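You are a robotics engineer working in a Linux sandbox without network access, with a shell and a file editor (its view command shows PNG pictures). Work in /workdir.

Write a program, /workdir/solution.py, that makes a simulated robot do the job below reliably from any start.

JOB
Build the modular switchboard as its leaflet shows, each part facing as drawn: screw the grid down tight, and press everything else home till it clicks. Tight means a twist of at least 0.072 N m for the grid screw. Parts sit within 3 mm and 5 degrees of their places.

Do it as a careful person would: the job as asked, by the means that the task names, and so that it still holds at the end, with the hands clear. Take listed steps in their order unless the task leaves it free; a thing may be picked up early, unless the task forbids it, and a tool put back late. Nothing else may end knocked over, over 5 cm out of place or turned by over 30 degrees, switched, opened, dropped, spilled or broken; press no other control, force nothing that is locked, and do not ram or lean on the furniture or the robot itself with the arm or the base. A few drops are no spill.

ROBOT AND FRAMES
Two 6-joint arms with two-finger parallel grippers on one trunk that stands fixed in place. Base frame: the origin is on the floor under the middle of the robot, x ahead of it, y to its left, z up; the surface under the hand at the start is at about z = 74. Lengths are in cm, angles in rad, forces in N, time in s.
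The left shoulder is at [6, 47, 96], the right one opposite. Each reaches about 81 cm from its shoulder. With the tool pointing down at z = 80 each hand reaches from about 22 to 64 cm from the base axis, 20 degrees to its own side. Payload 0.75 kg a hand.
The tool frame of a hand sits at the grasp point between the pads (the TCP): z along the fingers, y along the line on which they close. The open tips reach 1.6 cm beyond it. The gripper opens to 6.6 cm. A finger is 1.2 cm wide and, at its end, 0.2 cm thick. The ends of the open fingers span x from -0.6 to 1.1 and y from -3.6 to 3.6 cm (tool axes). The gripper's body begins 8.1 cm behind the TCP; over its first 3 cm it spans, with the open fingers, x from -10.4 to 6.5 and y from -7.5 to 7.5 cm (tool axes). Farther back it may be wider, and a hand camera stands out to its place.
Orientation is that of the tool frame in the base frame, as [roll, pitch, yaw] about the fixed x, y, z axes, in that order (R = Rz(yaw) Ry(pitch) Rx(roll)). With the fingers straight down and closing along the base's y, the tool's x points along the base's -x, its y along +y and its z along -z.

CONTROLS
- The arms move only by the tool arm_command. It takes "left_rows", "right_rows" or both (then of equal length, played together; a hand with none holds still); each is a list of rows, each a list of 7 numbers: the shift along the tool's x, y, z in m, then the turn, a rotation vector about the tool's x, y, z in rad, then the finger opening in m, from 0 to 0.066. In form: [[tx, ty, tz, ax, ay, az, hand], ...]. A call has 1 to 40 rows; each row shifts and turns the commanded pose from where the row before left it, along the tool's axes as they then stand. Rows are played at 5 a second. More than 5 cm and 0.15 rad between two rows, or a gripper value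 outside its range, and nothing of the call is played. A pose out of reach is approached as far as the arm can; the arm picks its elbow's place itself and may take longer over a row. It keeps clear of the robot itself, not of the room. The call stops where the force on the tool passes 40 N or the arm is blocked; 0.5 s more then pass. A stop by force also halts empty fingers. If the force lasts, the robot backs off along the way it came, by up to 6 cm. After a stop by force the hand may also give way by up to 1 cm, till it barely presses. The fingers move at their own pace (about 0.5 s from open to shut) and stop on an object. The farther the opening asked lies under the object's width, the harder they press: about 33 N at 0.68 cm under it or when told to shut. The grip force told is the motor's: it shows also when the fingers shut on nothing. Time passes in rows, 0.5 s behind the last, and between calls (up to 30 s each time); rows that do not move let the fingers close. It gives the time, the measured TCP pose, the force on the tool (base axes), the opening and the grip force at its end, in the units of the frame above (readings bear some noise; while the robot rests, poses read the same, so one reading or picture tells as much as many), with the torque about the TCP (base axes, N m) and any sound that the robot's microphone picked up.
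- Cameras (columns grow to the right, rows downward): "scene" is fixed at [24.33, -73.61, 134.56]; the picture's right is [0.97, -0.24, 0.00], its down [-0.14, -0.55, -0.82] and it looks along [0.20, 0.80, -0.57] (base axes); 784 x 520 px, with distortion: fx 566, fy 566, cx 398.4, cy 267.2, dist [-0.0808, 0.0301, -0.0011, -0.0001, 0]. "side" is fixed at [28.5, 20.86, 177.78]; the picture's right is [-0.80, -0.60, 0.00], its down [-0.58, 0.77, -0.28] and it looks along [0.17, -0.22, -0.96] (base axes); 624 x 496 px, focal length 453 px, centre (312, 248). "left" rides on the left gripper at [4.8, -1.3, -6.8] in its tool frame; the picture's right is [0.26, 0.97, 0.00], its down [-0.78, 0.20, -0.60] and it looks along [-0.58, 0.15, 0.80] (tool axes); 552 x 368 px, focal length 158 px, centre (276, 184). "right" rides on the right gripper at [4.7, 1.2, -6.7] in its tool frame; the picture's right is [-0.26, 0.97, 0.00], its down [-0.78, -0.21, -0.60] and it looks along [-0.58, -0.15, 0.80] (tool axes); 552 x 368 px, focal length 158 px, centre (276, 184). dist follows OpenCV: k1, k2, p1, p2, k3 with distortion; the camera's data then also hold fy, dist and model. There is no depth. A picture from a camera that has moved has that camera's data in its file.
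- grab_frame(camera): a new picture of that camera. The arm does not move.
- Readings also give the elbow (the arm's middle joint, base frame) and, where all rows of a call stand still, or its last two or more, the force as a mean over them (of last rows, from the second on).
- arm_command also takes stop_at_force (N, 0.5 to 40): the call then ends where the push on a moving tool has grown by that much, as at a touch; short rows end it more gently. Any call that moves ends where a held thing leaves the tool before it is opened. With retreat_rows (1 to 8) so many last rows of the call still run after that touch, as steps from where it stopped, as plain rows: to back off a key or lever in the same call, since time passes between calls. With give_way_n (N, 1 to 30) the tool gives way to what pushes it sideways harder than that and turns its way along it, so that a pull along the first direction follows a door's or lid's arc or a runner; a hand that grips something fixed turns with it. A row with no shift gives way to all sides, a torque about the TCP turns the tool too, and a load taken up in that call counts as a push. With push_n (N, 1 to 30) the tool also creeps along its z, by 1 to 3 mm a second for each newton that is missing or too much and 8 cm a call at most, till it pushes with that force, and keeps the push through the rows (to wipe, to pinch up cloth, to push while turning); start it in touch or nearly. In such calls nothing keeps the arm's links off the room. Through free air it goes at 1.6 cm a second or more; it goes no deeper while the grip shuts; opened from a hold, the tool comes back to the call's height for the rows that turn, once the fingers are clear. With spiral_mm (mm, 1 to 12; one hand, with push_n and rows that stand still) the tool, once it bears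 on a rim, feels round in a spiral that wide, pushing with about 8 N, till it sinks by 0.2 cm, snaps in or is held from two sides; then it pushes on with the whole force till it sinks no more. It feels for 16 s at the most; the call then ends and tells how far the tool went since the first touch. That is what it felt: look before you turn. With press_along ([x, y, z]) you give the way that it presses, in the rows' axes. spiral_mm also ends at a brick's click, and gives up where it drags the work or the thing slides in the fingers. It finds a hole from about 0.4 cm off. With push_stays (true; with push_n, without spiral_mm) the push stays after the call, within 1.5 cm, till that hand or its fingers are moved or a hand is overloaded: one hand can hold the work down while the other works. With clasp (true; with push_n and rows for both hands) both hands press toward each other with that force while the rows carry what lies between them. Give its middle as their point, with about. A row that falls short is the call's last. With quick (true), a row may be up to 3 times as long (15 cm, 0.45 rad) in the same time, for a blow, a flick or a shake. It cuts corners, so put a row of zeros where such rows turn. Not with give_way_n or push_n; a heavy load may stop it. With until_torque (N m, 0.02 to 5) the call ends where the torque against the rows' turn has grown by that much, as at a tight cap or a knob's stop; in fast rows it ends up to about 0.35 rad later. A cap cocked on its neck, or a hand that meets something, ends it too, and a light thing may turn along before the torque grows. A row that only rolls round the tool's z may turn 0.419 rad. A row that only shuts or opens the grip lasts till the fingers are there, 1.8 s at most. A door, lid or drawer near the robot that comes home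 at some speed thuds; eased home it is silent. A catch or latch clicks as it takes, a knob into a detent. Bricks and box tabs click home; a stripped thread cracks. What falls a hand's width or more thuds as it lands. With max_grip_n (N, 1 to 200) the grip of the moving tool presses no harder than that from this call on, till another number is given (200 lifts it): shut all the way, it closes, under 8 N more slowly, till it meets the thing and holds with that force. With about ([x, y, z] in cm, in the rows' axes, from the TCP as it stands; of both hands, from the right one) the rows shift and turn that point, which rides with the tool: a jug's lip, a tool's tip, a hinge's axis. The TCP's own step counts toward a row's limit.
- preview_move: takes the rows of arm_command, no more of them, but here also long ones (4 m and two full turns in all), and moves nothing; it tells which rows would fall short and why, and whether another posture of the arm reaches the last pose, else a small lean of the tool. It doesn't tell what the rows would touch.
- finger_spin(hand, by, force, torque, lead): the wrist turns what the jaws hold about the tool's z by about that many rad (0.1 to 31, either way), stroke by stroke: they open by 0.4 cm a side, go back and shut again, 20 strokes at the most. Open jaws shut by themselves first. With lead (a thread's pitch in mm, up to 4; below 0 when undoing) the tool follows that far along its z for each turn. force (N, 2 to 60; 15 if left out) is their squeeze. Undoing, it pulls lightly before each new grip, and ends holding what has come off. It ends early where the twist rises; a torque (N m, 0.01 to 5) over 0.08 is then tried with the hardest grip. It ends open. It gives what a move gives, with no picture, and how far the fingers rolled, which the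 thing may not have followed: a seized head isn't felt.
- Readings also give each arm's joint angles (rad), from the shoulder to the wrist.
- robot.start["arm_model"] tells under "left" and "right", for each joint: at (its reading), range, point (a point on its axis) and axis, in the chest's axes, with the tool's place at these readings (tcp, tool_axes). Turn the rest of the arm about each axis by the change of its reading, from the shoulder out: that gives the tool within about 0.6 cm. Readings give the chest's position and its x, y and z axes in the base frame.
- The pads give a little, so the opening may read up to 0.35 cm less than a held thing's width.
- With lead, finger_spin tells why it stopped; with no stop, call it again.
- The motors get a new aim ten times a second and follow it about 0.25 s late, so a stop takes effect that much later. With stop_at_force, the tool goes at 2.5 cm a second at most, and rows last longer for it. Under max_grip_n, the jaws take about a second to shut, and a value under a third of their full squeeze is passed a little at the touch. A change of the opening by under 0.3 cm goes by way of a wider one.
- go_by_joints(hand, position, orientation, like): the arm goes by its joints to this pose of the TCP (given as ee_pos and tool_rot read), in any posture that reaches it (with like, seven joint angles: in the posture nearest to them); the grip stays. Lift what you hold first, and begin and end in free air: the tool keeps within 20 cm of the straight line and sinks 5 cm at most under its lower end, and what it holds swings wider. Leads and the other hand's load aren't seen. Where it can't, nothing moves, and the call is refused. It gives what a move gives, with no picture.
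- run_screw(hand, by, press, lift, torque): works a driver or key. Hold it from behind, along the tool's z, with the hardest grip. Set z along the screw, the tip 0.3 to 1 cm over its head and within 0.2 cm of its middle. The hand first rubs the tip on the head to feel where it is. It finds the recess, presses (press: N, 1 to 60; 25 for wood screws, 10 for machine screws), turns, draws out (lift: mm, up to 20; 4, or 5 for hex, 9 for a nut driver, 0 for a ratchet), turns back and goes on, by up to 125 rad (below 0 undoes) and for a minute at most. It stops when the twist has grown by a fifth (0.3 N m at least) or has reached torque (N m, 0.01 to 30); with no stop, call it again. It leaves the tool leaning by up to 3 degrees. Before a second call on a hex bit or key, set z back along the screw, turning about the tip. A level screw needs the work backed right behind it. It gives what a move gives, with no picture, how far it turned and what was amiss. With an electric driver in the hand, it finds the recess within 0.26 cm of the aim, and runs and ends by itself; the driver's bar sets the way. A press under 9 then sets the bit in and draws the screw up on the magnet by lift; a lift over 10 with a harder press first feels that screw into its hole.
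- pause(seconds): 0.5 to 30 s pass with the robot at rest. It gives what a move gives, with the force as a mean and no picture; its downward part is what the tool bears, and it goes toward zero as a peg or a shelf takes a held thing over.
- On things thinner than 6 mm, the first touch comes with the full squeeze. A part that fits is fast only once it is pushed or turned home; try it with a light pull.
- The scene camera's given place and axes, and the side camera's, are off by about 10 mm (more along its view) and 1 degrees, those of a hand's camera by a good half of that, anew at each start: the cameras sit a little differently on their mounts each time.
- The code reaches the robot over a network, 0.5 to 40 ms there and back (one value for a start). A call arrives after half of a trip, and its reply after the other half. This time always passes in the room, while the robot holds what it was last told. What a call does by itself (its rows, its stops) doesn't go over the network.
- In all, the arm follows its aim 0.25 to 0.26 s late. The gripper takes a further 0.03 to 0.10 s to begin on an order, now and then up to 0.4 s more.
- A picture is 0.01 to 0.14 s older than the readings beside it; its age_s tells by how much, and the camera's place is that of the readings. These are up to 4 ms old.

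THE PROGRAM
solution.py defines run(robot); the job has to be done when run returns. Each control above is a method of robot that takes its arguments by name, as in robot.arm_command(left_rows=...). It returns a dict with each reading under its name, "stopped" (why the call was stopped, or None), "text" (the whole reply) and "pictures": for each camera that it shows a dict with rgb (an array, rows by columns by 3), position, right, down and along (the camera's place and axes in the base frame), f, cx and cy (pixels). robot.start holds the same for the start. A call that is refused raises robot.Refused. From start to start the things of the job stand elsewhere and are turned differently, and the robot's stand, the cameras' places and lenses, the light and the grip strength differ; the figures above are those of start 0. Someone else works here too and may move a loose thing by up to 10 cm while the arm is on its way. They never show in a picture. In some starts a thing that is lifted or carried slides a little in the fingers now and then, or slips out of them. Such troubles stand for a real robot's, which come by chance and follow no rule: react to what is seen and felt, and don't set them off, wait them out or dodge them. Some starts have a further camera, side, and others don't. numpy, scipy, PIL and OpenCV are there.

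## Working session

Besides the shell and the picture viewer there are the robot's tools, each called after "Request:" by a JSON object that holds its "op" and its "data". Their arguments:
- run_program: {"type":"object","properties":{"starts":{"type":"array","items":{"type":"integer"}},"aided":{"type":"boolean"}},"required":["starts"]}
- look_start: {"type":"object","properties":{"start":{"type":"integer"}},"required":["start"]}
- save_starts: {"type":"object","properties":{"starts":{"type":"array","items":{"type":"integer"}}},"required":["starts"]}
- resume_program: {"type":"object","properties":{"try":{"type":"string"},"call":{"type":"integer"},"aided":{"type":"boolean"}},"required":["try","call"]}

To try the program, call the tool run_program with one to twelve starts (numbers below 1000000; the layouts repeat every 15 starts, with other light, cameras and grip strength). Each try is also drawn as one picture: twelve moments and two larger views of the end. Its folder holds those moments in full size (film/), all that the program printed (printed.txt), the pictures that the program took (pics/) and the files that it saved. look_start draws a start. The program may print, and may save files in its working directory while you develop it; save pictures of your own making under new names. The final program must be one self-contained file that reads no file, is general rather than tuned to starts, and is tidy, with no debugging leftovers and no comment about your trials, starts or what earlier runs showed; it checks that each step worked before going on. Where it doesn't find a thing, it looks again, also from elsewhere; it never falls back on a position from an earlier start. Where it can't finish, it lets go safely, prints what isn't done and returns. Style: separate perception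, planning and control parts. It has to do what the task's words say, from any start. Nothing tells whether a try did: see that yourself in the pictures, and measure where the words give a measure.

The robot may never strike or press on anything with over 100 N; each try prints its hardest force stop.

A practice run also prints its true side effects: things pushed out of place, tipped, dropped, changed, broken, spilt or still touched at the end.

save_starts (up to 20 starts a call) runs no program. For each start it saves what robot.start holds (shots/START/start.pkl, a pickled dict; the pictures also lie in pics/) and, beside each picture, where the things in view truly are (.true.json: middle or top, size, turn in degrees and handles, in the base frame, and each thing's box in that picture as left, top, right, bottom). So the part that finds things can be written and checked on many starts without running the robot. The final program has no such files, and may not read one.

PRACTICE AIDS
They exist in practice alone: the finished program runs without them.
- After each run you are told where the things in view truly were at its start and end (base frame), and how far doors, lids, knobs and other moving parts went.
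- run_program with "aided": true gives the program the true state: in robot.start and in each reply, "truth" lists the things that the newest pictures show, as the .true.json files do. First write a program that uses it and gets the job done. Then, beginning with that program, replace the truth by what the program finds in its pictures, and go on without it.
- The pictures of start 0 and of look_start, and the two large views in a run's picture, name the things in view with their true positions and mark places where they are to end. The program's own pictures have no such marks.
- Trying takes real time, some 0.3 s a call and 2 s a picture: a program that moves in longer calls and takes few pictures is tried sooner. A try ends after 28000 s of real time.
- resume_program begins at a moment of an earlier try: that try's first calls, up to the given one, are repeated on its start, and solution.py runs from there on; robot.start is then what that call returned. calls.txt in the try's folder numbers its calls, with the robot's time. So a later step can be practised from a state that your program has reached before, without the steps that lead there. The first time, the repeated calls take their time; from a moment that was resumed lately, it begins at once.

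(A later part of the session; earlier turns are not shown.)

```bash
cd /workdir && cat src/f_job.py | head -520
```

```text
TIGHT = 2 * 0.072  # in N m: twice the twist that the job asks for, as the arm's own friction blurs the reading
THREAD = 39  # how far a screw turns from its first bite till its head bears on the grid
EMPTY = 0.15  # fingers that shut farther than this hold nothing
SCREW_OPENING = 1.4  # any wider, and a finger would meet the box's wall


class Workplace:
    """Knows the things on the bench, and moves the hand cameras to find them."""

    LOW_AREAS = [((MAT_X[0], MAT_Y[0]), (MAT_X[1], MAT_Y[1]), 0), ((TABLE_FRONT, -42), (MAT_X[0], 42), TABLE_Z),
                 ((15, -33), (16.5, -28), HOLDER_FLOOR)]
    RACK_AREAS = [((MAT_X[0], 14), (MAT_X[1], MAT_Y[1]), RACK_TOP)]

    def __init__(self, robot):
        self.sounds = set()
        self.arms = [Arm(robot, side, self.sounds) for side in ("left", "right")]
        self.arm = None  # the one that is over the bench
        self.box, self.bench, self.fittings = Thing(BOX), Thing(BENCH), Thing(FITTINGS)
        self.seats = leaflet()
        self.loose, self.built = [], []
        self.bearing = shift()  # the work frame as the arm had to take it when it last had a free view of the box
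        self.keep_out = []  # the room that the other arm takes up while both are over the bench
        self.driver_home = None
        self.lost = []  # kinds of parts that are gone, each with the point where it was last known to be

    def missing(self):
        kinds = [seat.kind for seat in self.seats if seat.part is None] + [DRIVER]
        for part in self.loose:
            kinds.remove(part.kind)
        return kinds

    def parts(self, without=None):
        return [part for part in (*self.loose, *self.built) if part is not without]

    def things(self, without=None):
        stand = Thing(STAND, (self.arm or self.arms[0]).calibration.base)
        return [self.box, self.bench, self.fittings, Thing(ROOM), stand, *self.keep_out, *self.parts(without)]

    def travel(self, goal):
        self.arm.travel(goal, [*self.things(), Thing(CLUTTER)])

    def use(self, arm):
        """Makes this arm the working one; the other goes out of its way."""
        if self.arm not in (None, arm):
            self.travel(self.arm.rest)
        self.arm = arm
        return arm

    def look(self, learn=False):
        """A picture whose camera is placed by the box and the bench, as far as it shows them."""
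        picture, calibration = self.arm.picture(), self.arm.calibration
        doubt = calibration.doubt(picture.joints)
        blur = picture.focal * np.sqrt(np.trace(doubt[:3, :3]) / picture.eye[2] ** 2 + np.trace(doubt[3:, 3:]))
        reaches = [reach for reach in (14, 9, 6, 4) if reach < 3 * blur] + [3, 2]
        fit = locate_camera([(picture, [self.box, self.bench])], doubt, reaches, self.parts())
        say('look', self.arm.side, blur, fit.found, fit.sought, dd(difference(fit.pose, picture.camera)))  #dbg
        if fit.found > 40 and fit.share > 0.6:
            picture.camera = fit.pose
            if learn:
                calibration.learn_view(picture.joints, fit.pose, fit.information)
        return picture

    def calibrate(self, arm):
        """Learns how the camera sits on the hand, where the box stands, and how the joints' readings err."""
        calibration, outward = self.use(arm).calibration, np.sign(arm.linkage.shoulder[1])
        for y, pitch in ((38, 0.9), (30, 1.0), (44, 0.8)):
            arm.go(calibration.base @ shift(35, outward * y, 112) @ turn(-pitch * Y) @ FINGERS_DOWN)
            pictures = []
            for opening in (0.8, 3.5, WIDEST):
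                arm.grip(opening, 4)
                pictures.append(arm.picture())
            fit = find_mount(pictures)
            say('mount', fit.found, fit.sought, dd(difference(fit.pose, calibration.given_mount)))  #dbg
            if fit.share > 0.8:
                break
        else:
            raise Failure("the camera does not show its fingers")
        calibration.learn_mount(fit.pose, fit.information)
        for x, y in ((38, 6), (35, -4), (40, 16), (33, 6)):
            arm.go(within_reach(arm, calibration.base @ shift(x, y, 99) @ turn(-outward * 0.3 * X) @ FINGERS_DOWN))
            picture = arm.picture()
            fit = find_box(picture)
            say('box', fit.found, fit.sought)  #dbg
            if fit.found > 120 and fit.share > 0.8:
                break
        else:
            raise Failure("the wall box is not to be seen")
        calibration.learn_view(picture.joints, fit.pose, fit.information)
        for x, y, distance, step in ((0, 0, 24, 0.7), (0, 0, 22, 0.9), (0, 0, 20, 1.2), (0, 0, 18, 1.5), (0, 0, 17, 2),
                                     (-4, 10, 20, 2), (0, 0, 16, 2), (-5, 18, 20, 2), (0, 0, 16, 2), (0, 0, 16, 2)):
            tools = viewpoints(arm, [x, outward * y, BOX_TOP], distance, [*self.things(), Thing(CLUTTER)])[::3]
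            joints = calibration.joints(tools)
            near = length(joints - arm.q) < step
            if near.any():
                self.travel(tools[near][np.argmax([np.linalg.det(calibration.doubt(q)) for q in joints[near]])])
                yield self.look(learn=True)

    def view(self, target, distance, learn=False, sight=None):
        """Takes a picture of the target, if either arm can: from above, or along the line of sight either way."""
        for arm in sorted(self.arms, key=lambda arm: arm is not self.arm):
            tools = viewpoints(arm, target, distance, [*self.things(), Thing(CLUTTER)])
            if len(tools):
                rays = unit(target - (tools @ arm.calibration.mount)[:, :3, 3])
                askew = length(tools[:, :2, 2]) if sight is None else 2 * abs(abs(rays @ sight) - 0.75)
                self.use(arm)
                self.travel(tools[np.argmin(length(arm.calibration.joints(tools) - arm.q) + 4 * askew)])
                return [self.look(learn)]
        return []

    def survey(self):
        """Calibrates both arms and finds the parts."""
        for arm in self.arms:
            arm.go(shift(z=4) @ arm.tool)
            arm.go(arm.rest)
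        pictures = []
        for arm, ys in zip(self.arms, ((8, 21, 33), (-3, -15, -25, -35))):
            pictures += list(self.calibrate(arm))[3:]
            for row, y in enumerate(ys):
                for x in ((-10, 2, 14) if y < -10 else (-8, 12))[::(-1) ** row]:
                    pictures += self.view([x, y, 2], 19, learn=True)
        self.discover(pictures)
        for x, y in ((13, -10), (12, -34), (2, -19), (-9, -13), (-9, -31), (3, -37), (14, -21), (-12, -2)):
            if self.missing():
                pictures += self.view([x, y, 2], 15)
                self.discover(pictures, np.array([x, y]))

    def discover(self, pictures, around=None, fallen=False):
        """Adds the missing parts that the pictures show, anywhere or within 14 cm of a point."""
        for big in (True, False):
            areas = self.LOW_AREAS[:1] + self.RACK_AREAS if big else self.LOW_AREAS
            if fallen:
                tops = {round(apply(t.pose, t.shape.high)[2], 1) for t in self.parts() if t.kind.plate}
                areas = areas + [((-12, -12), (20, 40), z) for z in tops]
                areas += [((-BOX_X, -BOX_Y), (BOX_X, BOX_Y), z) for z in (FLOOR, LEDGE_TOP, BOX_TOP, FACE)]
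            if around is not None:
                areas = [(np.maximum(low, around[:2] - 14), np.minimum(high, around[:2] + 14), z) for low, high, z in areas]
            areas = [area for area in areas if np.less(area[0], area[1]).all()]
            for tipped in (False, True)[:1 + (fallen and not big)]:
                wanted = [kind for kind in self.missing() if (kind.shape.radius > 8) == big]
                for part in find_parts(pictures, wanted, areas, [self.box, self.bench, self.fittings, *self.parts()], tipped):
                    say('found', part.kind.name, pp(part.pose), part.mark, part.evidence)  #dbg
                    self.loose.append(part)
                    if part.kind is DRIVER and self.driver_home is None:
                        self.driver_home = part.pose

    def search(self, kind, near, views=None):
        """Looks over the bench, first near the given point, for a missing part of this kind. Tells if it is found."""
        wanted, pictures = self.missing().count(kind), []
        for target, distance in search_pattern(near)[:views] if wanted else ():
            self.arm.opening = WIDEST
            for picture in self.view(target, distance):
                pictures = [*pictures[-7:], picture]
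                self.review(picture)
                if len(pictures) > 1:
                    self.discover(pictures, target, fallen=True)
            if self.missing().count(kind) < wanted:
                return True
        return False

    def lose(self, part):
        say('lost', part.kind.name, pp(part.pose))  #dbg
        self.loose.remove(part)
        self.lost.append((part.kind, part.pose[:3, 3]))

    def find_lost(self):
        for _ in range(4):
            if self.lost:
                self.search(*self.lost.pop(0), views=6)
        self.lost.clear()

    def supply(self, kind):
        """The loose parts of this kind; they are searched for if none is known."""
        self.find_lost()
        if not any(part.kind is kind for part in self.loose) and not self.search(kind, self.arm.tool[:3, 3]):
            raise Failure(f"the {kind.name} is nowhere to be seen")
        return [part for part in self.loose if part.kind is kind]

    def review(self, picture):
        """Forgets the loose parts that the picture would show plainly if they were still in their places."""
        for part in list(self.loose):
            tops = apply(part.pose, part.shape.corners())
            tops, others = tops[np.argsort(tops[:, 2])[4:]], [self.box, self.fittings, *self.parts(part)]
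            plain = picture.shows(tops) & (length(tops - picture.eye) < 20) & ~picture.blocked(tops, others)
            if plain.all() and recognise([picture], part, others)[0] < LIKELY:
                self.lose(part)

    def confirm(self, part, picture):
        """Updates a loose part from a close picture."""
        snap('confirm', self, part)  #dbg
        mark, seen = recognise([picture], part, [self.box, *self.parts(part)])
        say('confirm', part.kind.name, mark, *([dd(difference(seen.pose, part.pose)), seen.evidence] if seen else []))  #dbg
        if mark < LIKELY:
            self.lose(part)
            raise Failure(f"the {part.kind.name} is not where it was")
        if part.kind in FACING_SIGNS:
            seen.evidence += part.evidence * np.sign(seen.pose[:3, 0] @ part.pose[:3, 0])
            seen.pose = seen.pose @ turn(np.pi * (seen.evidence < 0) * Z)
        part.pose, part.evidence = seen.pose, abs(seen.evidence)

    def inspect(self, part):
        """Looks at a rocker switch from its sides, which tells best which way it faces."""
        part.inspected = True
        for distance in (14, 12.5, 16):
            for picture in self.view(apply(part.pose, CAP_TOP * Z), distance, sight=part.pose[:3, 1]):
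                self.confirm(part, picture)
            if part.evidence > 8:
                return

    @property
    def grid(self):
        return next((part for part in self.built if part.kind is GRID), None)

    @property
    def grid_play(self):
        """How the grid is shifted and turned in the box."""
        return shift(*self.grid.pose[:2, 3]) @ turn(yaw_of(self.grid.pose) * Z) if self.grid else shift()

    def landmarks(self, without):
        parts = [part for part in self.built if part is not without]
        modules = [part for part in parts if part.kind in MODULES]
        if len(modules) == len(MODULES):
            parts = [part for part in parts if part not in modules] + [Thing(FULL_ROWS, self.grid_play)]
        return [self.box, *parts]

    def sight_box(self, without=None):
        """A picture placed by the box and what is built into it, and the work frame as the arm has to take it."""
        picture, load = self.arm.picture(), self.arm.load
        expected, others = picture.camera, [part for part in self.parts() if part is without or part in self.loose]
        snap('box', self, without)  #dbg
        if load:
            self.check_hold(picture)
        about_box = lever(picture.eye - BOX_TOP * Z)
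        doubt = self.arm.calibration.doubt(picture.joints) + about_box @ spread(0.15, 0.15, 0, 0, 0, 0.01) @ about_box.T
        veiled = load and load.kind.plate
        if veiled:
            picture.camera = inverse(self.bearing) @ expected
            doubt = about_box @ spread(0.12, 0.12, 0.04, 0.001, 0.001, 0.001) @ about_box.T
        fit = place_camera(picture, doubt, self.landmarks(without), others, load)
        self.fit = fit  #dbg
        picture.camera = fit.pose if fit.share > 0.5 else expected
        frame = expected @ inverse(picture.camera)
        self.bearing = self.bearing if veiled else frame
        return picture, frame

    def check_hold(self, picture):
        """Updates how the working hand holds its load."""
        load = self.arm.load
        snap('hold', self)  #dbg
        fit, hold = locate_held(picture, load.shape, self.arm.holds)
        self.hold = fit, difference(fit.pose, load.pose)  #dbg
        if self.arm.width < EMPTY or fit.share < 0.45:
            say('hold', self.arm.width, fit.found, fit.sought)  #dbg
            raise Failure(f"the {load.kind.name} does not sit in the fingers")
        load.pose, self.arm.holds = fit.pose, [hold]


class Builder(Workplace):
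    """Takes the parts, puts them into their seats and makes them fast."""

    def place_of(self, seat):
        """The seat's pose; all that the grid bears follows its play."""
        return seat.pose if seat.kind in (GRID, SCREW) else self.grid_play @ seat.pose

    def sight_seat(self, seat):
        """The seat's pose as the working arm has to take it. A screw has to pass the grid's hole first."""
        picture, frame = self.sight_box(seat.part)
        if seat.kind is not SCREW:
            return frame @ self.place_of(seat)
        self.grid.pose = locate([picture], self.grid, spread(0.1, 0.1, *[1e-3] * 3, 0.01), (3, 2), [self.box]).pose
        return frame @ self.grid_play @ seat.pose

    def lift(self, height):
        self.arm.go(within_reach(self.arm, shift(z=height) @ self.arm.tool), 0.25)

    def take(self, part, carry):
        """Comes down over the part, looking at it on the way, and closes the fingers on it."""
        arm, planned = self.use(carry.arm), part.pose
        arm.opening = min(carry.opening + FINGER_GAP, WIDEST)
        self.travel(within_reach(arm, shift(z=max(2.4, 5 - apply(planned @ carry.take, PAD)[2])) @ planned @ carry.take))
        arm.opening = carry.opening
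        for rise in (1.6, 0):
            picture = arm.picture()
            self.confirm(part, picture)
            self.review(picture)
            if part.kind.symmetry == ROUND:
                part.pose = part.pose @ turn(yaw_of(inverse(part.pose) @ planned) * Z)
            change = difference(part.pose, planned)
            if self.lost or length(change[:3]) > 1 or length(change[3:]) > 0.3:
                raise Failure(f"the {part.kind.name} or a part beside it lies otherwise than it seemed")
            goal = within_reach(arm, shift(z=rise) @ part.pose @ carry.take) if rise else part.pose @ carry.take
            arm.go(goal, 0.2)
            arm.settle(goal)
        say('at', dd(difference(arm.tool, goal)), arm.force)  #dbg
        if length(difference(arm.tool, goal)[:3]) > 0.4:
            self.lose(part)
            raise Failure(f"something keeps the hand from the {part.kind.name}")
        arm.grip(0, 5, max_grip_n=200)
        if not carry.width - 0.5 < arm.width < carry.opening - FINGER_GAP + 0.25:
            say('width', arm.width)  #dbg
            arm.grip(carry.opening)
            self.lift(2.5)
            raise Failure(f"the fingers missed the {part.kind.name}")
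        self.loose.remove(part)
        slip = apply(inverse(arm.tool) @ goal, PAD) - PAD
        arm.load, part.pose = part, shift(slip[0], 0, slip[2]) @ carry.held
        self.lift(1.6)
        unturned = difference(inverse(carry.take), carry.held)
        arm.holds = [nudged(part.pose, share * unturned) for share in np.linspace(0, 1, int(length(unturned[3:]) / 0.12) + 1)]
        self.check_hold(arm.picture())
        say('held', self.hold[0].found, self.hold[0].sought, dd(self.hold[1]), 'w', arm.width)  #dbg

    def let_go(self, pose):
        """Opens the fingers round the load, which then has this pose, and draws them off upwards."""
        arm, part = self.arm, self.arm.load
        for gap in (1.1, 0.8, 0.6, 0.45):
            if clearance(hand_points(arm.width + gap, arm.calibration.mount), shift(z=0.3) @ arm.tool, self.things()) > 0.05:
                break
        arm.grip(arm.width + gap, 4)
        arm.load, part.pose = None, pose
        self.lift(2.5)
        return part

    def set_down(self, place):
        """Stands the load on the mat."""
        arm = self.arm
        self.travel(within_reach(arm, shift(z=1) @ place @ inverse(arm.load.pose)))
        self.check_hold(arm.picture())
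        for rise in (0.3, -0.1):
            arm.go(shift(z=rise) @ place @ inverse(arm.load.pose), 0.1)
            arm.settle(shift(z=rise) @ place @ inverse(arm.load.pose), learn=rise > 0)
        say('set down', dd(difference(arm.tool @ arm.load.pose, place)), arm.force)  #dbg
        self.loose.append(self.let_go(place))

    def align(self, seat, twist, rise, tolerance, tries):
        """Brings the load over its seat by sight. Gives the seat's pose as the arm has to take it."""
        arm, radius = self.arm, length(seat.kind.shape.high[:2])
        for left in reversed(range(tries)):
            target = self.sight_seat(seat) @ twist
            if seat.kind.symmetry == ROUND:
                arm.load.pose = arm.load.pose @ turn(yaw_of(inverse(arm.tool @ arm.load.pose) @ target) * Z)
            tool = shift(z=rise) @ target @ inverse(arm.load.pose)
            if np.isinf(strain(arm, tool)):
                tool = within_reach(arm, tool, arm.load.pose[:3, 3])
            goal = tool @ arm.load.pose
            room = clearance(hand_points(arm.width, arm.calibration.mount), shift(z=seat.release - rise) @ tool, self.things())
            if np.isinf(strain(arm, tool)) or tilt_of(goal) * radius > 0.3 + rise - seat.entry or room < -0.6:
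                say('turned', room, pp(tool @ FINGERS_DOWN), pp(goal))  #dbg
                raise Failure(f"the {seat.kind.name} has turned in the fingers")

            def miss():
                step = difference(arm.tool @ arm.load.pose, goal)
                return max(abs(step[:2]).max() + 0.7 * radius * abs(step[5]), abs(step[2]) / 4, length(step[3:5]) * min(radius, 2))

            say('align', rise, miss(), dd(difference(arm.tool @ arm.load.pose, goal)), 'box', self.fit.found, self.fit.sought, pp(target), 'hold', self.hold[0].found, self.hold[0].sought, dd(self.hold[1]))  #dbg
            if miss() < tolerance:
                break
            for _ in range(4):
                arm.settle(tool)
                if miss() < 0.8 * tolerance:
                    break
        return target

    def lower(self, target, rise, pace):
        """Lowers the load to this height over the target. Gives the height that it has got to."""
        arm = self.arm
        arm.go(shift(z=rise) @ target @ inverse(arm.load.pose), pace)
        say('lower', rise, dd(difference(arm.tool @ arm.load.pose, target)), arm.force)  #dbg
        return self.height_over(target)

    def height_over(self, target):
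        return (self.arm.tool @ self.arm.load.pose)[2, 3] - target[2, 3]

    def enter(self, seat, twist):
        """Gets the load past the rim of its seat, by feel where it comes down on it. Gives the seat's pose."""
        arm = self.arm
        inside = seat.entry - min(0.35, 0.4 * (seat.entry - seat.release))
        for attempt in range(4):
            target = self.align(seat, twist, seat.entry + 0.42, 0.05, 3)
            if self.lower(target, max(seat.entry - 0.7, seat.release - 0.05), 0.06) > inside and attempt:
                if seat.kind is COVER:
                    return target  # there is no room for the fingers, so it is left to be shuffled in
                arm.push(4, 3, spiral_mm=3)
                say('spiral', dd(difference(arm.tool @ arm.load.pose, target)), arm.force)  #dbg
                target = shift(*difference(arm.tool @ arm.load.pose, target)[:2]) @ target
            if self.height_over(target) < inside:
                return target
            self.lift(0.5)
        raise Failure(f"the {seat.kind.name} does not go into its seat")

    def find_thread(self, seat, target):
        """Feels a screw that has passed the grid into the mouth of the box's thread."""
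        arm = self.arm
        for _ in range(3):
            if self.height_over(target) < seat.release + 0.2:
                return
            arm.push(4, 3, spiral_mm=2)
            say('thread', dd(difference(arm.tool @ arm.load.pose, target)), arm.force)  #dbg
        if self.height_over(target) > seat.release + 0.3:
            raise Failure("the screw does not find its thread")

    def insert(self, seat, goal):
        """Sets the load into its seat and lets go of it."""
        arm, twist = self.arm, turn(yaw_of(inverse(self.place_of(seat)) @ goal) * Z)
        clear = seat.entry + (2.0 if seat.kind in MODULES else 1.0)
        self.travel(within_reach(arm, shift(z=clear) @ self.place_of(seat) @ twist @ inverse(arm.load.pose)))
        self.align(seat, twist, clear, 0.15, 3)
        target = self.enter(seat, twist)
        if seat.kind in MODULES:
            target = shift(y=-0.08) @ target  # keeps its cap off the neighbour's
        if seat.kind is SCREW:
            target = inverse(self.grid_play) @ target
            self.lower(target, seat.release - 0.15, 0.06)
            self.find_thread(seat, target)
        elif seat.kind is not COVER:
            self.lower(target, seat.release - 0.05, 0.1)
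            if seat.force and "snap" not in self.sounds:
                arm.push(seat.force, 6)
                say('push', dd(difference(arm.tool @ arm.load.pose, target)), arm.force)  #dbg
        seat.part = self.let_go(self.place_of(seat) @ shift(z=seat.release * (seat.kind is SCREW)) @ twist)
        self.built.append(seat.part)

    def bring(self, seat):
        """Fetches a part for the seat; it changes hands or grasps on the mat where one grasp cannot do it."""
        for _ in range(10):
            parts = self.supply(seat.kind)
            part, carry = plan_carry(self.arms, parts, shift(z=seat.release) @ self.place_of(seat), self.things(), self.loose)
            if part.kind is ROCKER and part.evidence < 8 and not part.inspected:
                self.inspect(part)
                continue
            say('PLAN', part.kind.name, pp(part.pose), carry.arm.side, carry.cost, carry.final or pp(carry.goal), 'tool', pp(part.pose @ carry.take @ FINGERS_DOWN), pp(carry.goal @ inverse(carry.held) @ FINGERS_DOWN))  #dbg
            if carry.final and part.kind.plate:
                self.use(carry.arm).opening = carry.opening
                self.travel(within_reach(carry.arm, shift(z=1.2) @ carry.goal @ inverse(carry.held)))
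                self.sight_box()
                say('bearing', self.fit.found, self.fit.sought, pp(self.bearing @ self.place_of(seat)))  #dbg
            self.take(part, carry)
            if carry.final:
                self.sounds.discard("snap")
                return self.insert(seat, carry.goal)
            self.set_down(carry.goal)
        raise Failure(f"the {seat.kind.name} cannot be brought to its seat")

    def offset_of(self, seat):
        """How far the part is seen to be off its seat. One that is not in it at all counts as loose again."""
        picture, _ = self.sight_box(seat.part)
        part, others = seat.part, [self.box, *self.parts(seat.part)]
        home = shift(z=seat.pose[2, 3] - part.pose[2, 3]) @ part.pose
        fits = [locate([picture], Thing(part.shape, shift(z=rise) @ home), spread(0.08, 0.08, 0.3, 0.02, 0.02, 0.02),
                       (5, 3, 2), others) for rise in np.arange(0, seat.entry + 0.2, 0.45)]
        fit = max(fits, key=lambda fit: fit.share + 0.1 * (fit is fits[0]))
        say('offset', [(f.found, f.sought) for f in fits], dd(difference(fit.pose, home)))  #dbg
        if fit.share < 0.4:
            self.unseat(seat, None)
        if seat.kind is GRID and fit.pose[2, 3] < home[2, 3] + 0.2:
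            part.pose = shift(*fit.pose[:2, 3], home[2, 3]) @ turn(yaw_of(fit.pose) * Z)
        return fit.pose, difference(fit.pose, home)

    def unseat(self, seat, pose):
        part, seat.part = seat.part, None
        self.built.remove(part)
        self.loose.append(part)
        if pose is None:
            self.lose(part)
        else:
            part.pose = pose
        raise Failure(f"the {seat.kind.name} does not sit in its place")

    def press(self, part, force, rise=0.0, **options):
        """Presses with both fingertips on the middle of a part that stands this high over its seat."""
        top = apply(part.pose, part.kind.patches[0][2] * Z) + rise * Z
        arm, arm.opening, tool = plan_press(self.arms, part, top, self.things(part))
        self.use(arm)
        self.travel(within_reach(arm, shift(z=2) @ tool))
        tool = self.sight_box(part)[1] @ tool
        arm.go(shift(z=0.9) @ tool, 0.2)
        arm.settle(shift(z=0.9) @ tool)
        arm.go(shift(z=0.1) @ tool, 0.1)
        arm.push(force, 3 if options else 10, **options)
        say('press', force, dd(difference(arm.tool, tool)), arm.force)  #dbg
        self.lift(2.5)

    def shuffle_in(self, seat):
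        """Moves a plate that hangs on a rim about with the fingertips till it drops in."""
        for left in reversed(range(5)):
            pose, offset = self.offset_of(seat)
            if offset[2] + 6 * abs(offset[3:5]).sum() < seat.entry - 0.33:
                return
            if not left or length(offset[:2]) + 10 * abs(offset[5]) > 0.6:
                self.unseat(seat, pose)
            self.press(seat.part, 2.5, offset[2], spiral_mm=3)

    def press_round(self, part):
        """Presses again on all that this part may have sprung out of its catch."""
        self.sounds.clear()
        for seat in self.seats:
            if seat.done and seat.force and part.distance(apply(seat.part.pose, seat.part.shape.surface())).min() < 2.5:
                if seat.part.pose[2, 3] > FLOOR or self.grid is None:
                    self.press(seat.part, seat.force)
        self.sounds.discard("snap")

    def snap_home(self, seat):
        """Presses the part till it clicks, and its neighbours too where something was heard to spring out."""
        clicked = "snap" in self.sounds
        for factor in (1, 1.7, 2.5):
            if clicked and "pop" not in self.sounds:
                break
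            pose, offset = self.offset_of(seat)
            if offset[2] > seat.entry - 0.15 or factor > 1 and offset[2] > 0.6:
                self.unseat(seat, pose)
            if "pop" in self.sounds:
                self.press_round(seat.part)
            self.press(seat.part, factor * seat.force)
            clicked = clicked or "snap" in self.sounds
        pose, offset = self.offset_of(seat)
        if not clicked and length(offset[:3]) > 0.2:
            self.unseat(seat, pose)

    def pinch(self, seat, grasp):
        """Closes the fingers on a screw's head, with their tips just clear of the grid."""
        arm = self.arm
```

```bash
cd /workdir && sed -n 516,830p src/f_job.py
```

```text
            self.unseat(seat, pose)

    def pinch(self, seat, grasp):
        """Closes the fingers on a screw's head, with their tips just clear of the grid."""
        arm = self.arm
        goal = self.sight_box(seat.part)[1] @ grasp
        arm.settle(shift(z=0.9) @ goal)
        for _ in range(5):
            arm.settle(goal, learn=False)
            if length(difference(arm.tool, goal)[:3] * [1, 1, 2]) < 0.12:
                break
        self.d = difference(arm.tool, goal)  #dbg
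        arm.grip(0)
        if not 0.62 < arm.width < 1.0:
            say('pinch', self.d[:3], arm.width)  #dbg
            arm.grip(SCREW_OPENING)
            self.lift(2.5)
            raise Failure("the fingers missed the screw's head")

    def run_down(self, seat):
        """Spins the screw in with the fingers till its head bears on the grid."""
        arm, start = plan_turning(self.arms, [*seat.pose[:2, 3], GRID_TOP + 0.13])
        grasp = start @ shift(-0.15)
        self.use(arm).opening = SCREW_OPENING
        self.travel(within_reach(arm, shift(z=1.5) @ grasp))
        while seat.turned < THREAD + 2:
            self.pinch(seat, grasp)
            before = arm.q[5]
            arm.roll(STROKE, until_torque=0.2)
            angle = abs(arm.q[5] - before)
            say('stroke', self.d[:3], angle, bool(arm.stopped), 'w', arm.width, arm.force[2], arm.torque[2], screws_truth(self))  #dbg
            seat.turned += max(angle, STROKE / 2)
            arm.grip(SCREW_OPENING)
            self.lift(1.3)
            arm.roll(-angle)
        self.lift(1.0)
        arm.grip(3)
        if self.offset_of(seat)[1][2] > 0.25:
            seat.turned = THREAD / 2
            raise Failure("the screw has not gone down")
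        seat.part.pose = seat.pose

    def fasten(self, seat):
        if seat.kind.plate:
            self.shuffle_in(seat)
        if seat.force:
            self.snap_home(seat)
        if seat.kind is SCREW:
            self.arm.grip(3)
            self.offset_of(seat)
            self.run_down(seat)

    def install(self, seat):
        if seat.part is None:
            self.bring(seat)
        self.fasten(seat)
        seat.done = True

    def feel_down(self, place):
        """Lowers a load that hangs in the fingers in an unknown way till it touches the mat, and leaves it there."""
        arm = self.arm
        tool = place @ inverse(arm.load.pose)
        self.travel(within_reach(arm, shift(z=min(arm.load.shape.radius, 14)) @ tool))
        drop = -arm.tool[2, :3] * (apply(arm.tool, FINGERTIP)[2] - apply(place, arm.load.shape.corners())[:, 2].min() - 0.5)
        arm.play([np.r_[drop / 30, 0, 0, 0]] * 30, stop_at_force=12)
        self.loose.append(self.let_go(place))
        self.lose(self.loose[-1])


class Driving:
    """One hand turns a screw with the upright screwdriver while the other one's camera guides its tip."""

    HOVER, PRESS = 0.8, -0.7  # the heights over the head at which the tip is aimed

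    def __init__(self, workplace, seat):
        self.workplace, self.screw = workplace, seat.part
        self.arm, self.watcher = workplace.arms
        self.head = apply(seat.pose, SCREW.shape.high * Z)
        self.views = []  # the watcher's poses, each with a picture without the screwdriver

    def pose(self, heading, rise):
        return driving_pose(self.arm, self.arm.load.pose, self.head + rise * Z, heading)

    def picture_from(self, view):
        if length(difference(view, self.watcher.tool)) > 0.5:
            self.workplace.travel(view)
        return self.workplace.sight_box(self.screw)[0]

    def post_watcher(self):
        """Holds the screwdriver high over the screw while the watcher finds its places and sees the bare head."""
        workplace, arm = self.workplace, self.arm
        arm.move_joints(arm.calibration.joints(self.pose(0.6 * SWING[0], 11)))
        workplace.arm, workplace.keep_out, self.watcher.opening = self.watcher, driving_room(arm, self.head), 0.5
        views = plan_watching(self.watcher, self.head, [*workplace.things(), Thing(CLUTTER)])
        self.views = [(view, self.picture_from(view)) for view in views]
        fit = locate([picture for _, picture in self.views], self.screw, spread(0.06, 0.06, 0.1, *[1e-3] * 3), (3, 2))
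        self.head = apply(fit.pose, SCREW.shape.high * Z)
        say('head', self.head, fit.found, fit.sought, [np.round(p.eye - self.head) for _, p in self.views])  #dbg

    def aim(self, heading, rise):
        """Brings the tip over the head by sight. Gives the hold with which the arm has to reckon at this heading."""
        arm = self.arm
        for _ in range(7):
            goal = self.pose(heading, rise)
            arm.go(goal, 0.3)
            for _ in range(2):
                arm.settle(goal)
            self.views.reverse()
            sights = [(self.picture_from(view), background) for view, background in self.views]
            expected, reach = arm.tool @ arm.load.pose, 0.8 + 0.75 * rise
            seen = locate_driver(sights, expected, spread(*np.multiply([0.4, 0.4, 0.4, 0.03, 0.03, 1e-3], reach)), reach)
            snap('obs', self.workplace, expected)  #dbg
            if seen is None:
                raise Failure("the screwdriver's tip is not to be seen")
            say('tip', heading, rise, dd(difference(seen, expected)), seen[:3, 3] - self.head, trace_blade.seen[1], self.workplace.fit.found, self.workplace.fit.sought)  #dbg
            arm.load.pose = inverse(arm.tool) @ seen
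            if rise == self.HOVER and length(seen[:2, 3] - self.head[:2]) < 0.5 and tilt_of(seen) < 0.03:
                return arm.load.pose
            rise = max(rise / 2, self.HOVER)
        raise Failure("the screwdriver's tip does not come over the screw")

    def swing(self, headings, rise, holds):
        """Swings the hand round the tip. Gives the twist that the arm reads at the end."""
        arm, poses = self.arm, []
        for heading in headings:
            share = (heading - SWING[0]) / (SWING[-1] - SWING[0])
            arm.load.pose = nudged(holds[0], share * difference(holds[-1], holds[0]))
            poses.append(self.pose(heading, rise))
        arm.follow(poses)
        return arm.twist_about(self.head)

    def stroke(self, holds, friction):
        """Sets the tip into the recess and turns in small steps till the screw is tight. Gives the twist at the end."""
        arm, width = self.arm, self.arm.width
        for _ in range(3):
            arm.settle(self.pose(SWING[0], 0.3))
            if length((arm.tool @ arm.load.pose)[:2, 3] - self.head[:2]) < 0.06:
                break
        arm.go(self.pose(SWING[0], self.PRESS), 0.04)
        for heading, free in zip(SWING[1:], friction):
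            twists = [self.swing([heading], self.PRESS, holds) - free]
            while np.mean(twists) > TIGHT and len(twists) < 5:
                arm.wait()
                twists.append(arm.twist_about(self.head) - free)
            say('  turn', heading, np.array(twists), (arm.tool @ arm.load.pose)[:3, 3] - self.head, arm.width, arm.force[2], screws_truth(self.workplace, True))  #dbg
            if np.mean(twists) > TIGHT or arm.width < width - 0.05:
                break
        self.swing([min(heading + 0.1, SWING[0])], self.PRESS, holds)
        arm.go(shift(z=self.HOVER + 0.4) @ arm.tool, 0.06)
        if arm.width < width - 0.05 and np.mean(twists) < TIGHT:
            raise Failure("the screwdriver slips in the fingers")
        self.swing(SWING[SWING >= heading][::-1], self.HOVER, holds)
        return np.mean(twists)

    def tighten(self):
        """Gives the twist that the screw has taken, over what the arm's friction shows in a swing through the air."""
        self.post_watcher()
        first = self.aim(SWING[0], 3.2)
        friction = [self.swing([heading], self.HOVER, [first]) for heading in SWING[1:]]
        say('friction', np.array(friction))  #dbg
        friction = np.polyval(np.polyfit(SWING[1:], friction, 4), SWING[1:])
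        last = self.aim(SWING[-1], self.HOVER)
        self.swing(SWING[::-1], self.HOVER, [first, last])
        drift = None
        for _ in range(10):
            first = self.aim(SWING[0], self.HOVER)
            drift = difference(last, first) if drift is None else drift
            twist = self.stroke([first, nudged(first, drift)], friction)
            if twist > TIGHT:
                return twist
        raise Failure("the screw does not get tight")


class Job(Builder):
    """Goes through the leaflet's steps, and tries again where one of them fails."""

    def __init__(self, robot):
        super().__init__(robot)
        self.progress = 0

    def steps(self):
        """What is to be done, in words and as functions."""
        steps, screws = [("find the parts", self.survey)], [seat for seat in self.seats if seat.kind is SCREW]
        for seat in self.seats:
            steps.append((f"fit the {seat.kind.name}", functools.partial(self.install, seat)))
            if seat is screws[-1]:
                steps += [("tighten a grid screw", functools.partial(self.tighten, screw)) for screw in screws]
                steps.append(("put the screwdriver back", self.return_driver))
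        return steps

    def take_driver(self, holds):
        """Takes the screwdriver in the best of these holds. Tells whether any of them is possible."""
        driver, = self.supply(DRIVER)
        carry = plan_handling(self.arms[0], driver.pose, holds, self.things(driver))
        if np.isfinite(carry.cost):
            say('PLAN driver', carry.cost, driver.pose[:3, 3], carry.held[:3, 2:].T, carry.arm.calibration.joints(carry.goal @ carry.take))  #dbg
            driver.pose = carry.goal
            self.take(driver, carry)
        return np.isfinite(carry.cost)

    def raise_driver(self):
        """Takes the screwdriver across the fingers, by way of the empty rack where it lies far off, and stands it up."""
        arm = self.use(self.arms[0])
        if not arm.load and not self.take_driver(WORKING_HOLDS):
            if self.take_driver(FAR_HOLDS):
                self.set_down(plan_laying(arm, [DRIVER_RELAY], self.things()))
            if not self.take_driver(WORKING_HOLDS):
                raise Failure("the hand cannot take the screwdriver where it lies")
        if arm.linkage.posture > 0:
            self.travel(arm.calibration.tool(arm.station(1.1)))
            arm.move_joints(arm.station(-0.6))
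        else:
            arm.go(within_reach(arm, shift(z=4) @ arm.tool), 0.4)

    def level_driver(self):
        """Sends the watching hand away and bends the other one's wrist down again."""
        arm = self.arms[0]
        if self.keep_out or arm.q[4] < 0.2:
            self.use(arm)
            self.keep_out = []
            if arm.q[4] < -0.4:
                self.lift(3)
            arm.move_joints(arm.station(-0.6))
            arm.move_joints(arm.station(1.1))

    def tighten(self, seat):
        self.raise_driver()
        print(f"A grid screw took a twist of {Driving(self, seat).tighten():.2f} N m.")

    def return_driver(self):
        """Lays the screwdriver back into its rest; by way of the empty rack, for another hold, where that is far off."""
        arm = self.arms[0]
        self.level_driver()
        for _ in range(3):
            if arm.load:
                self.check_hold(arm.picture())
                self.set_down(plan_laying(arm, [self.driver_home, DRIVER_RELAY], self.things()))
                self.confirm(self.loose[-1], arm.picture())
            driver, = self.supply(DRIVER)
            if length(apply(driver.pose, [0 * Z, HANDLE * Z]) - apply(self.driver_home, [0 * Z, HANDLE * Z])).max() < 2.5:
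                return
            carry = plan_handling(arm, self.driver_home, FAR_HOLDS, self.things(driver))
            if np.isinf(carry.cost) or not (self.take_driver([carry.held]) or self.take_driver(FAR_HOLDS)):
                break
        raise Failure("the screwdriver does not get back into its rest")

    def recover(self):
        """Frees the working hand after a step has failed."""
        for arm in self.arms:
            if arm.opening == 0:
                arm.grip(0 if arm.load else arm.width + 0.6)
            if arm.load and arm.width < EMPTY:
                self.lost.append((arm.load.kind, arm.tool[:3, 3]))
                arm.load = None
        self.level_driver()
        arm = self.arm
        if arm and arm.load:
            if arm.load.kind is DRIVER:
                place = plan_laying(arm, [self.driver_home, DRIVER_RELAY], self.things())
            else:
                place = plan_set_down(arm, self.things())
            try:
                self.set_down(place)
            except Failure:
                if not arm.load or arm.width < EMPTY:
                    raise
                self.feel_down(place)

    def persist(self, step, attempts=8):
        for attempt in range(attempts):
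            try:
                if attempt:
                    self.recover()
                return step()
            except Failure as failure:
                say('FAILURE', failure)  #dbg
                if attempt == attempts - 1:
                    raise

    def build(self):
        for _, step in self.steps():  #final
        for _, step in self.steps()[self.progress:]:  #dbg
            if not checkpoint(self): self.progress += 1; continue  #dbg
            self.persist(step)
            self.progress += 1

    def withdraw(self):
        """Puts down whatever is still held and takes the hand out of the way."""
        for step in (self.recover, self.recover, lambda: self.travel(self.arm.rest)) if self.arm else ():
            with contextlib.suppress(Failure):
                step()


def run(robot):
    job = Job(robot)  #final
    job = restored(robot) or Job(robot)  #dbg
    try:
        job.build()
        print("The switchboard is built.")
    except Failure as failure:
        print(f"Stopped because {failure}. Not done: " + ", ".join(name for name, _ in job.steps()[job.progress:]))
    job.withdraw()
```

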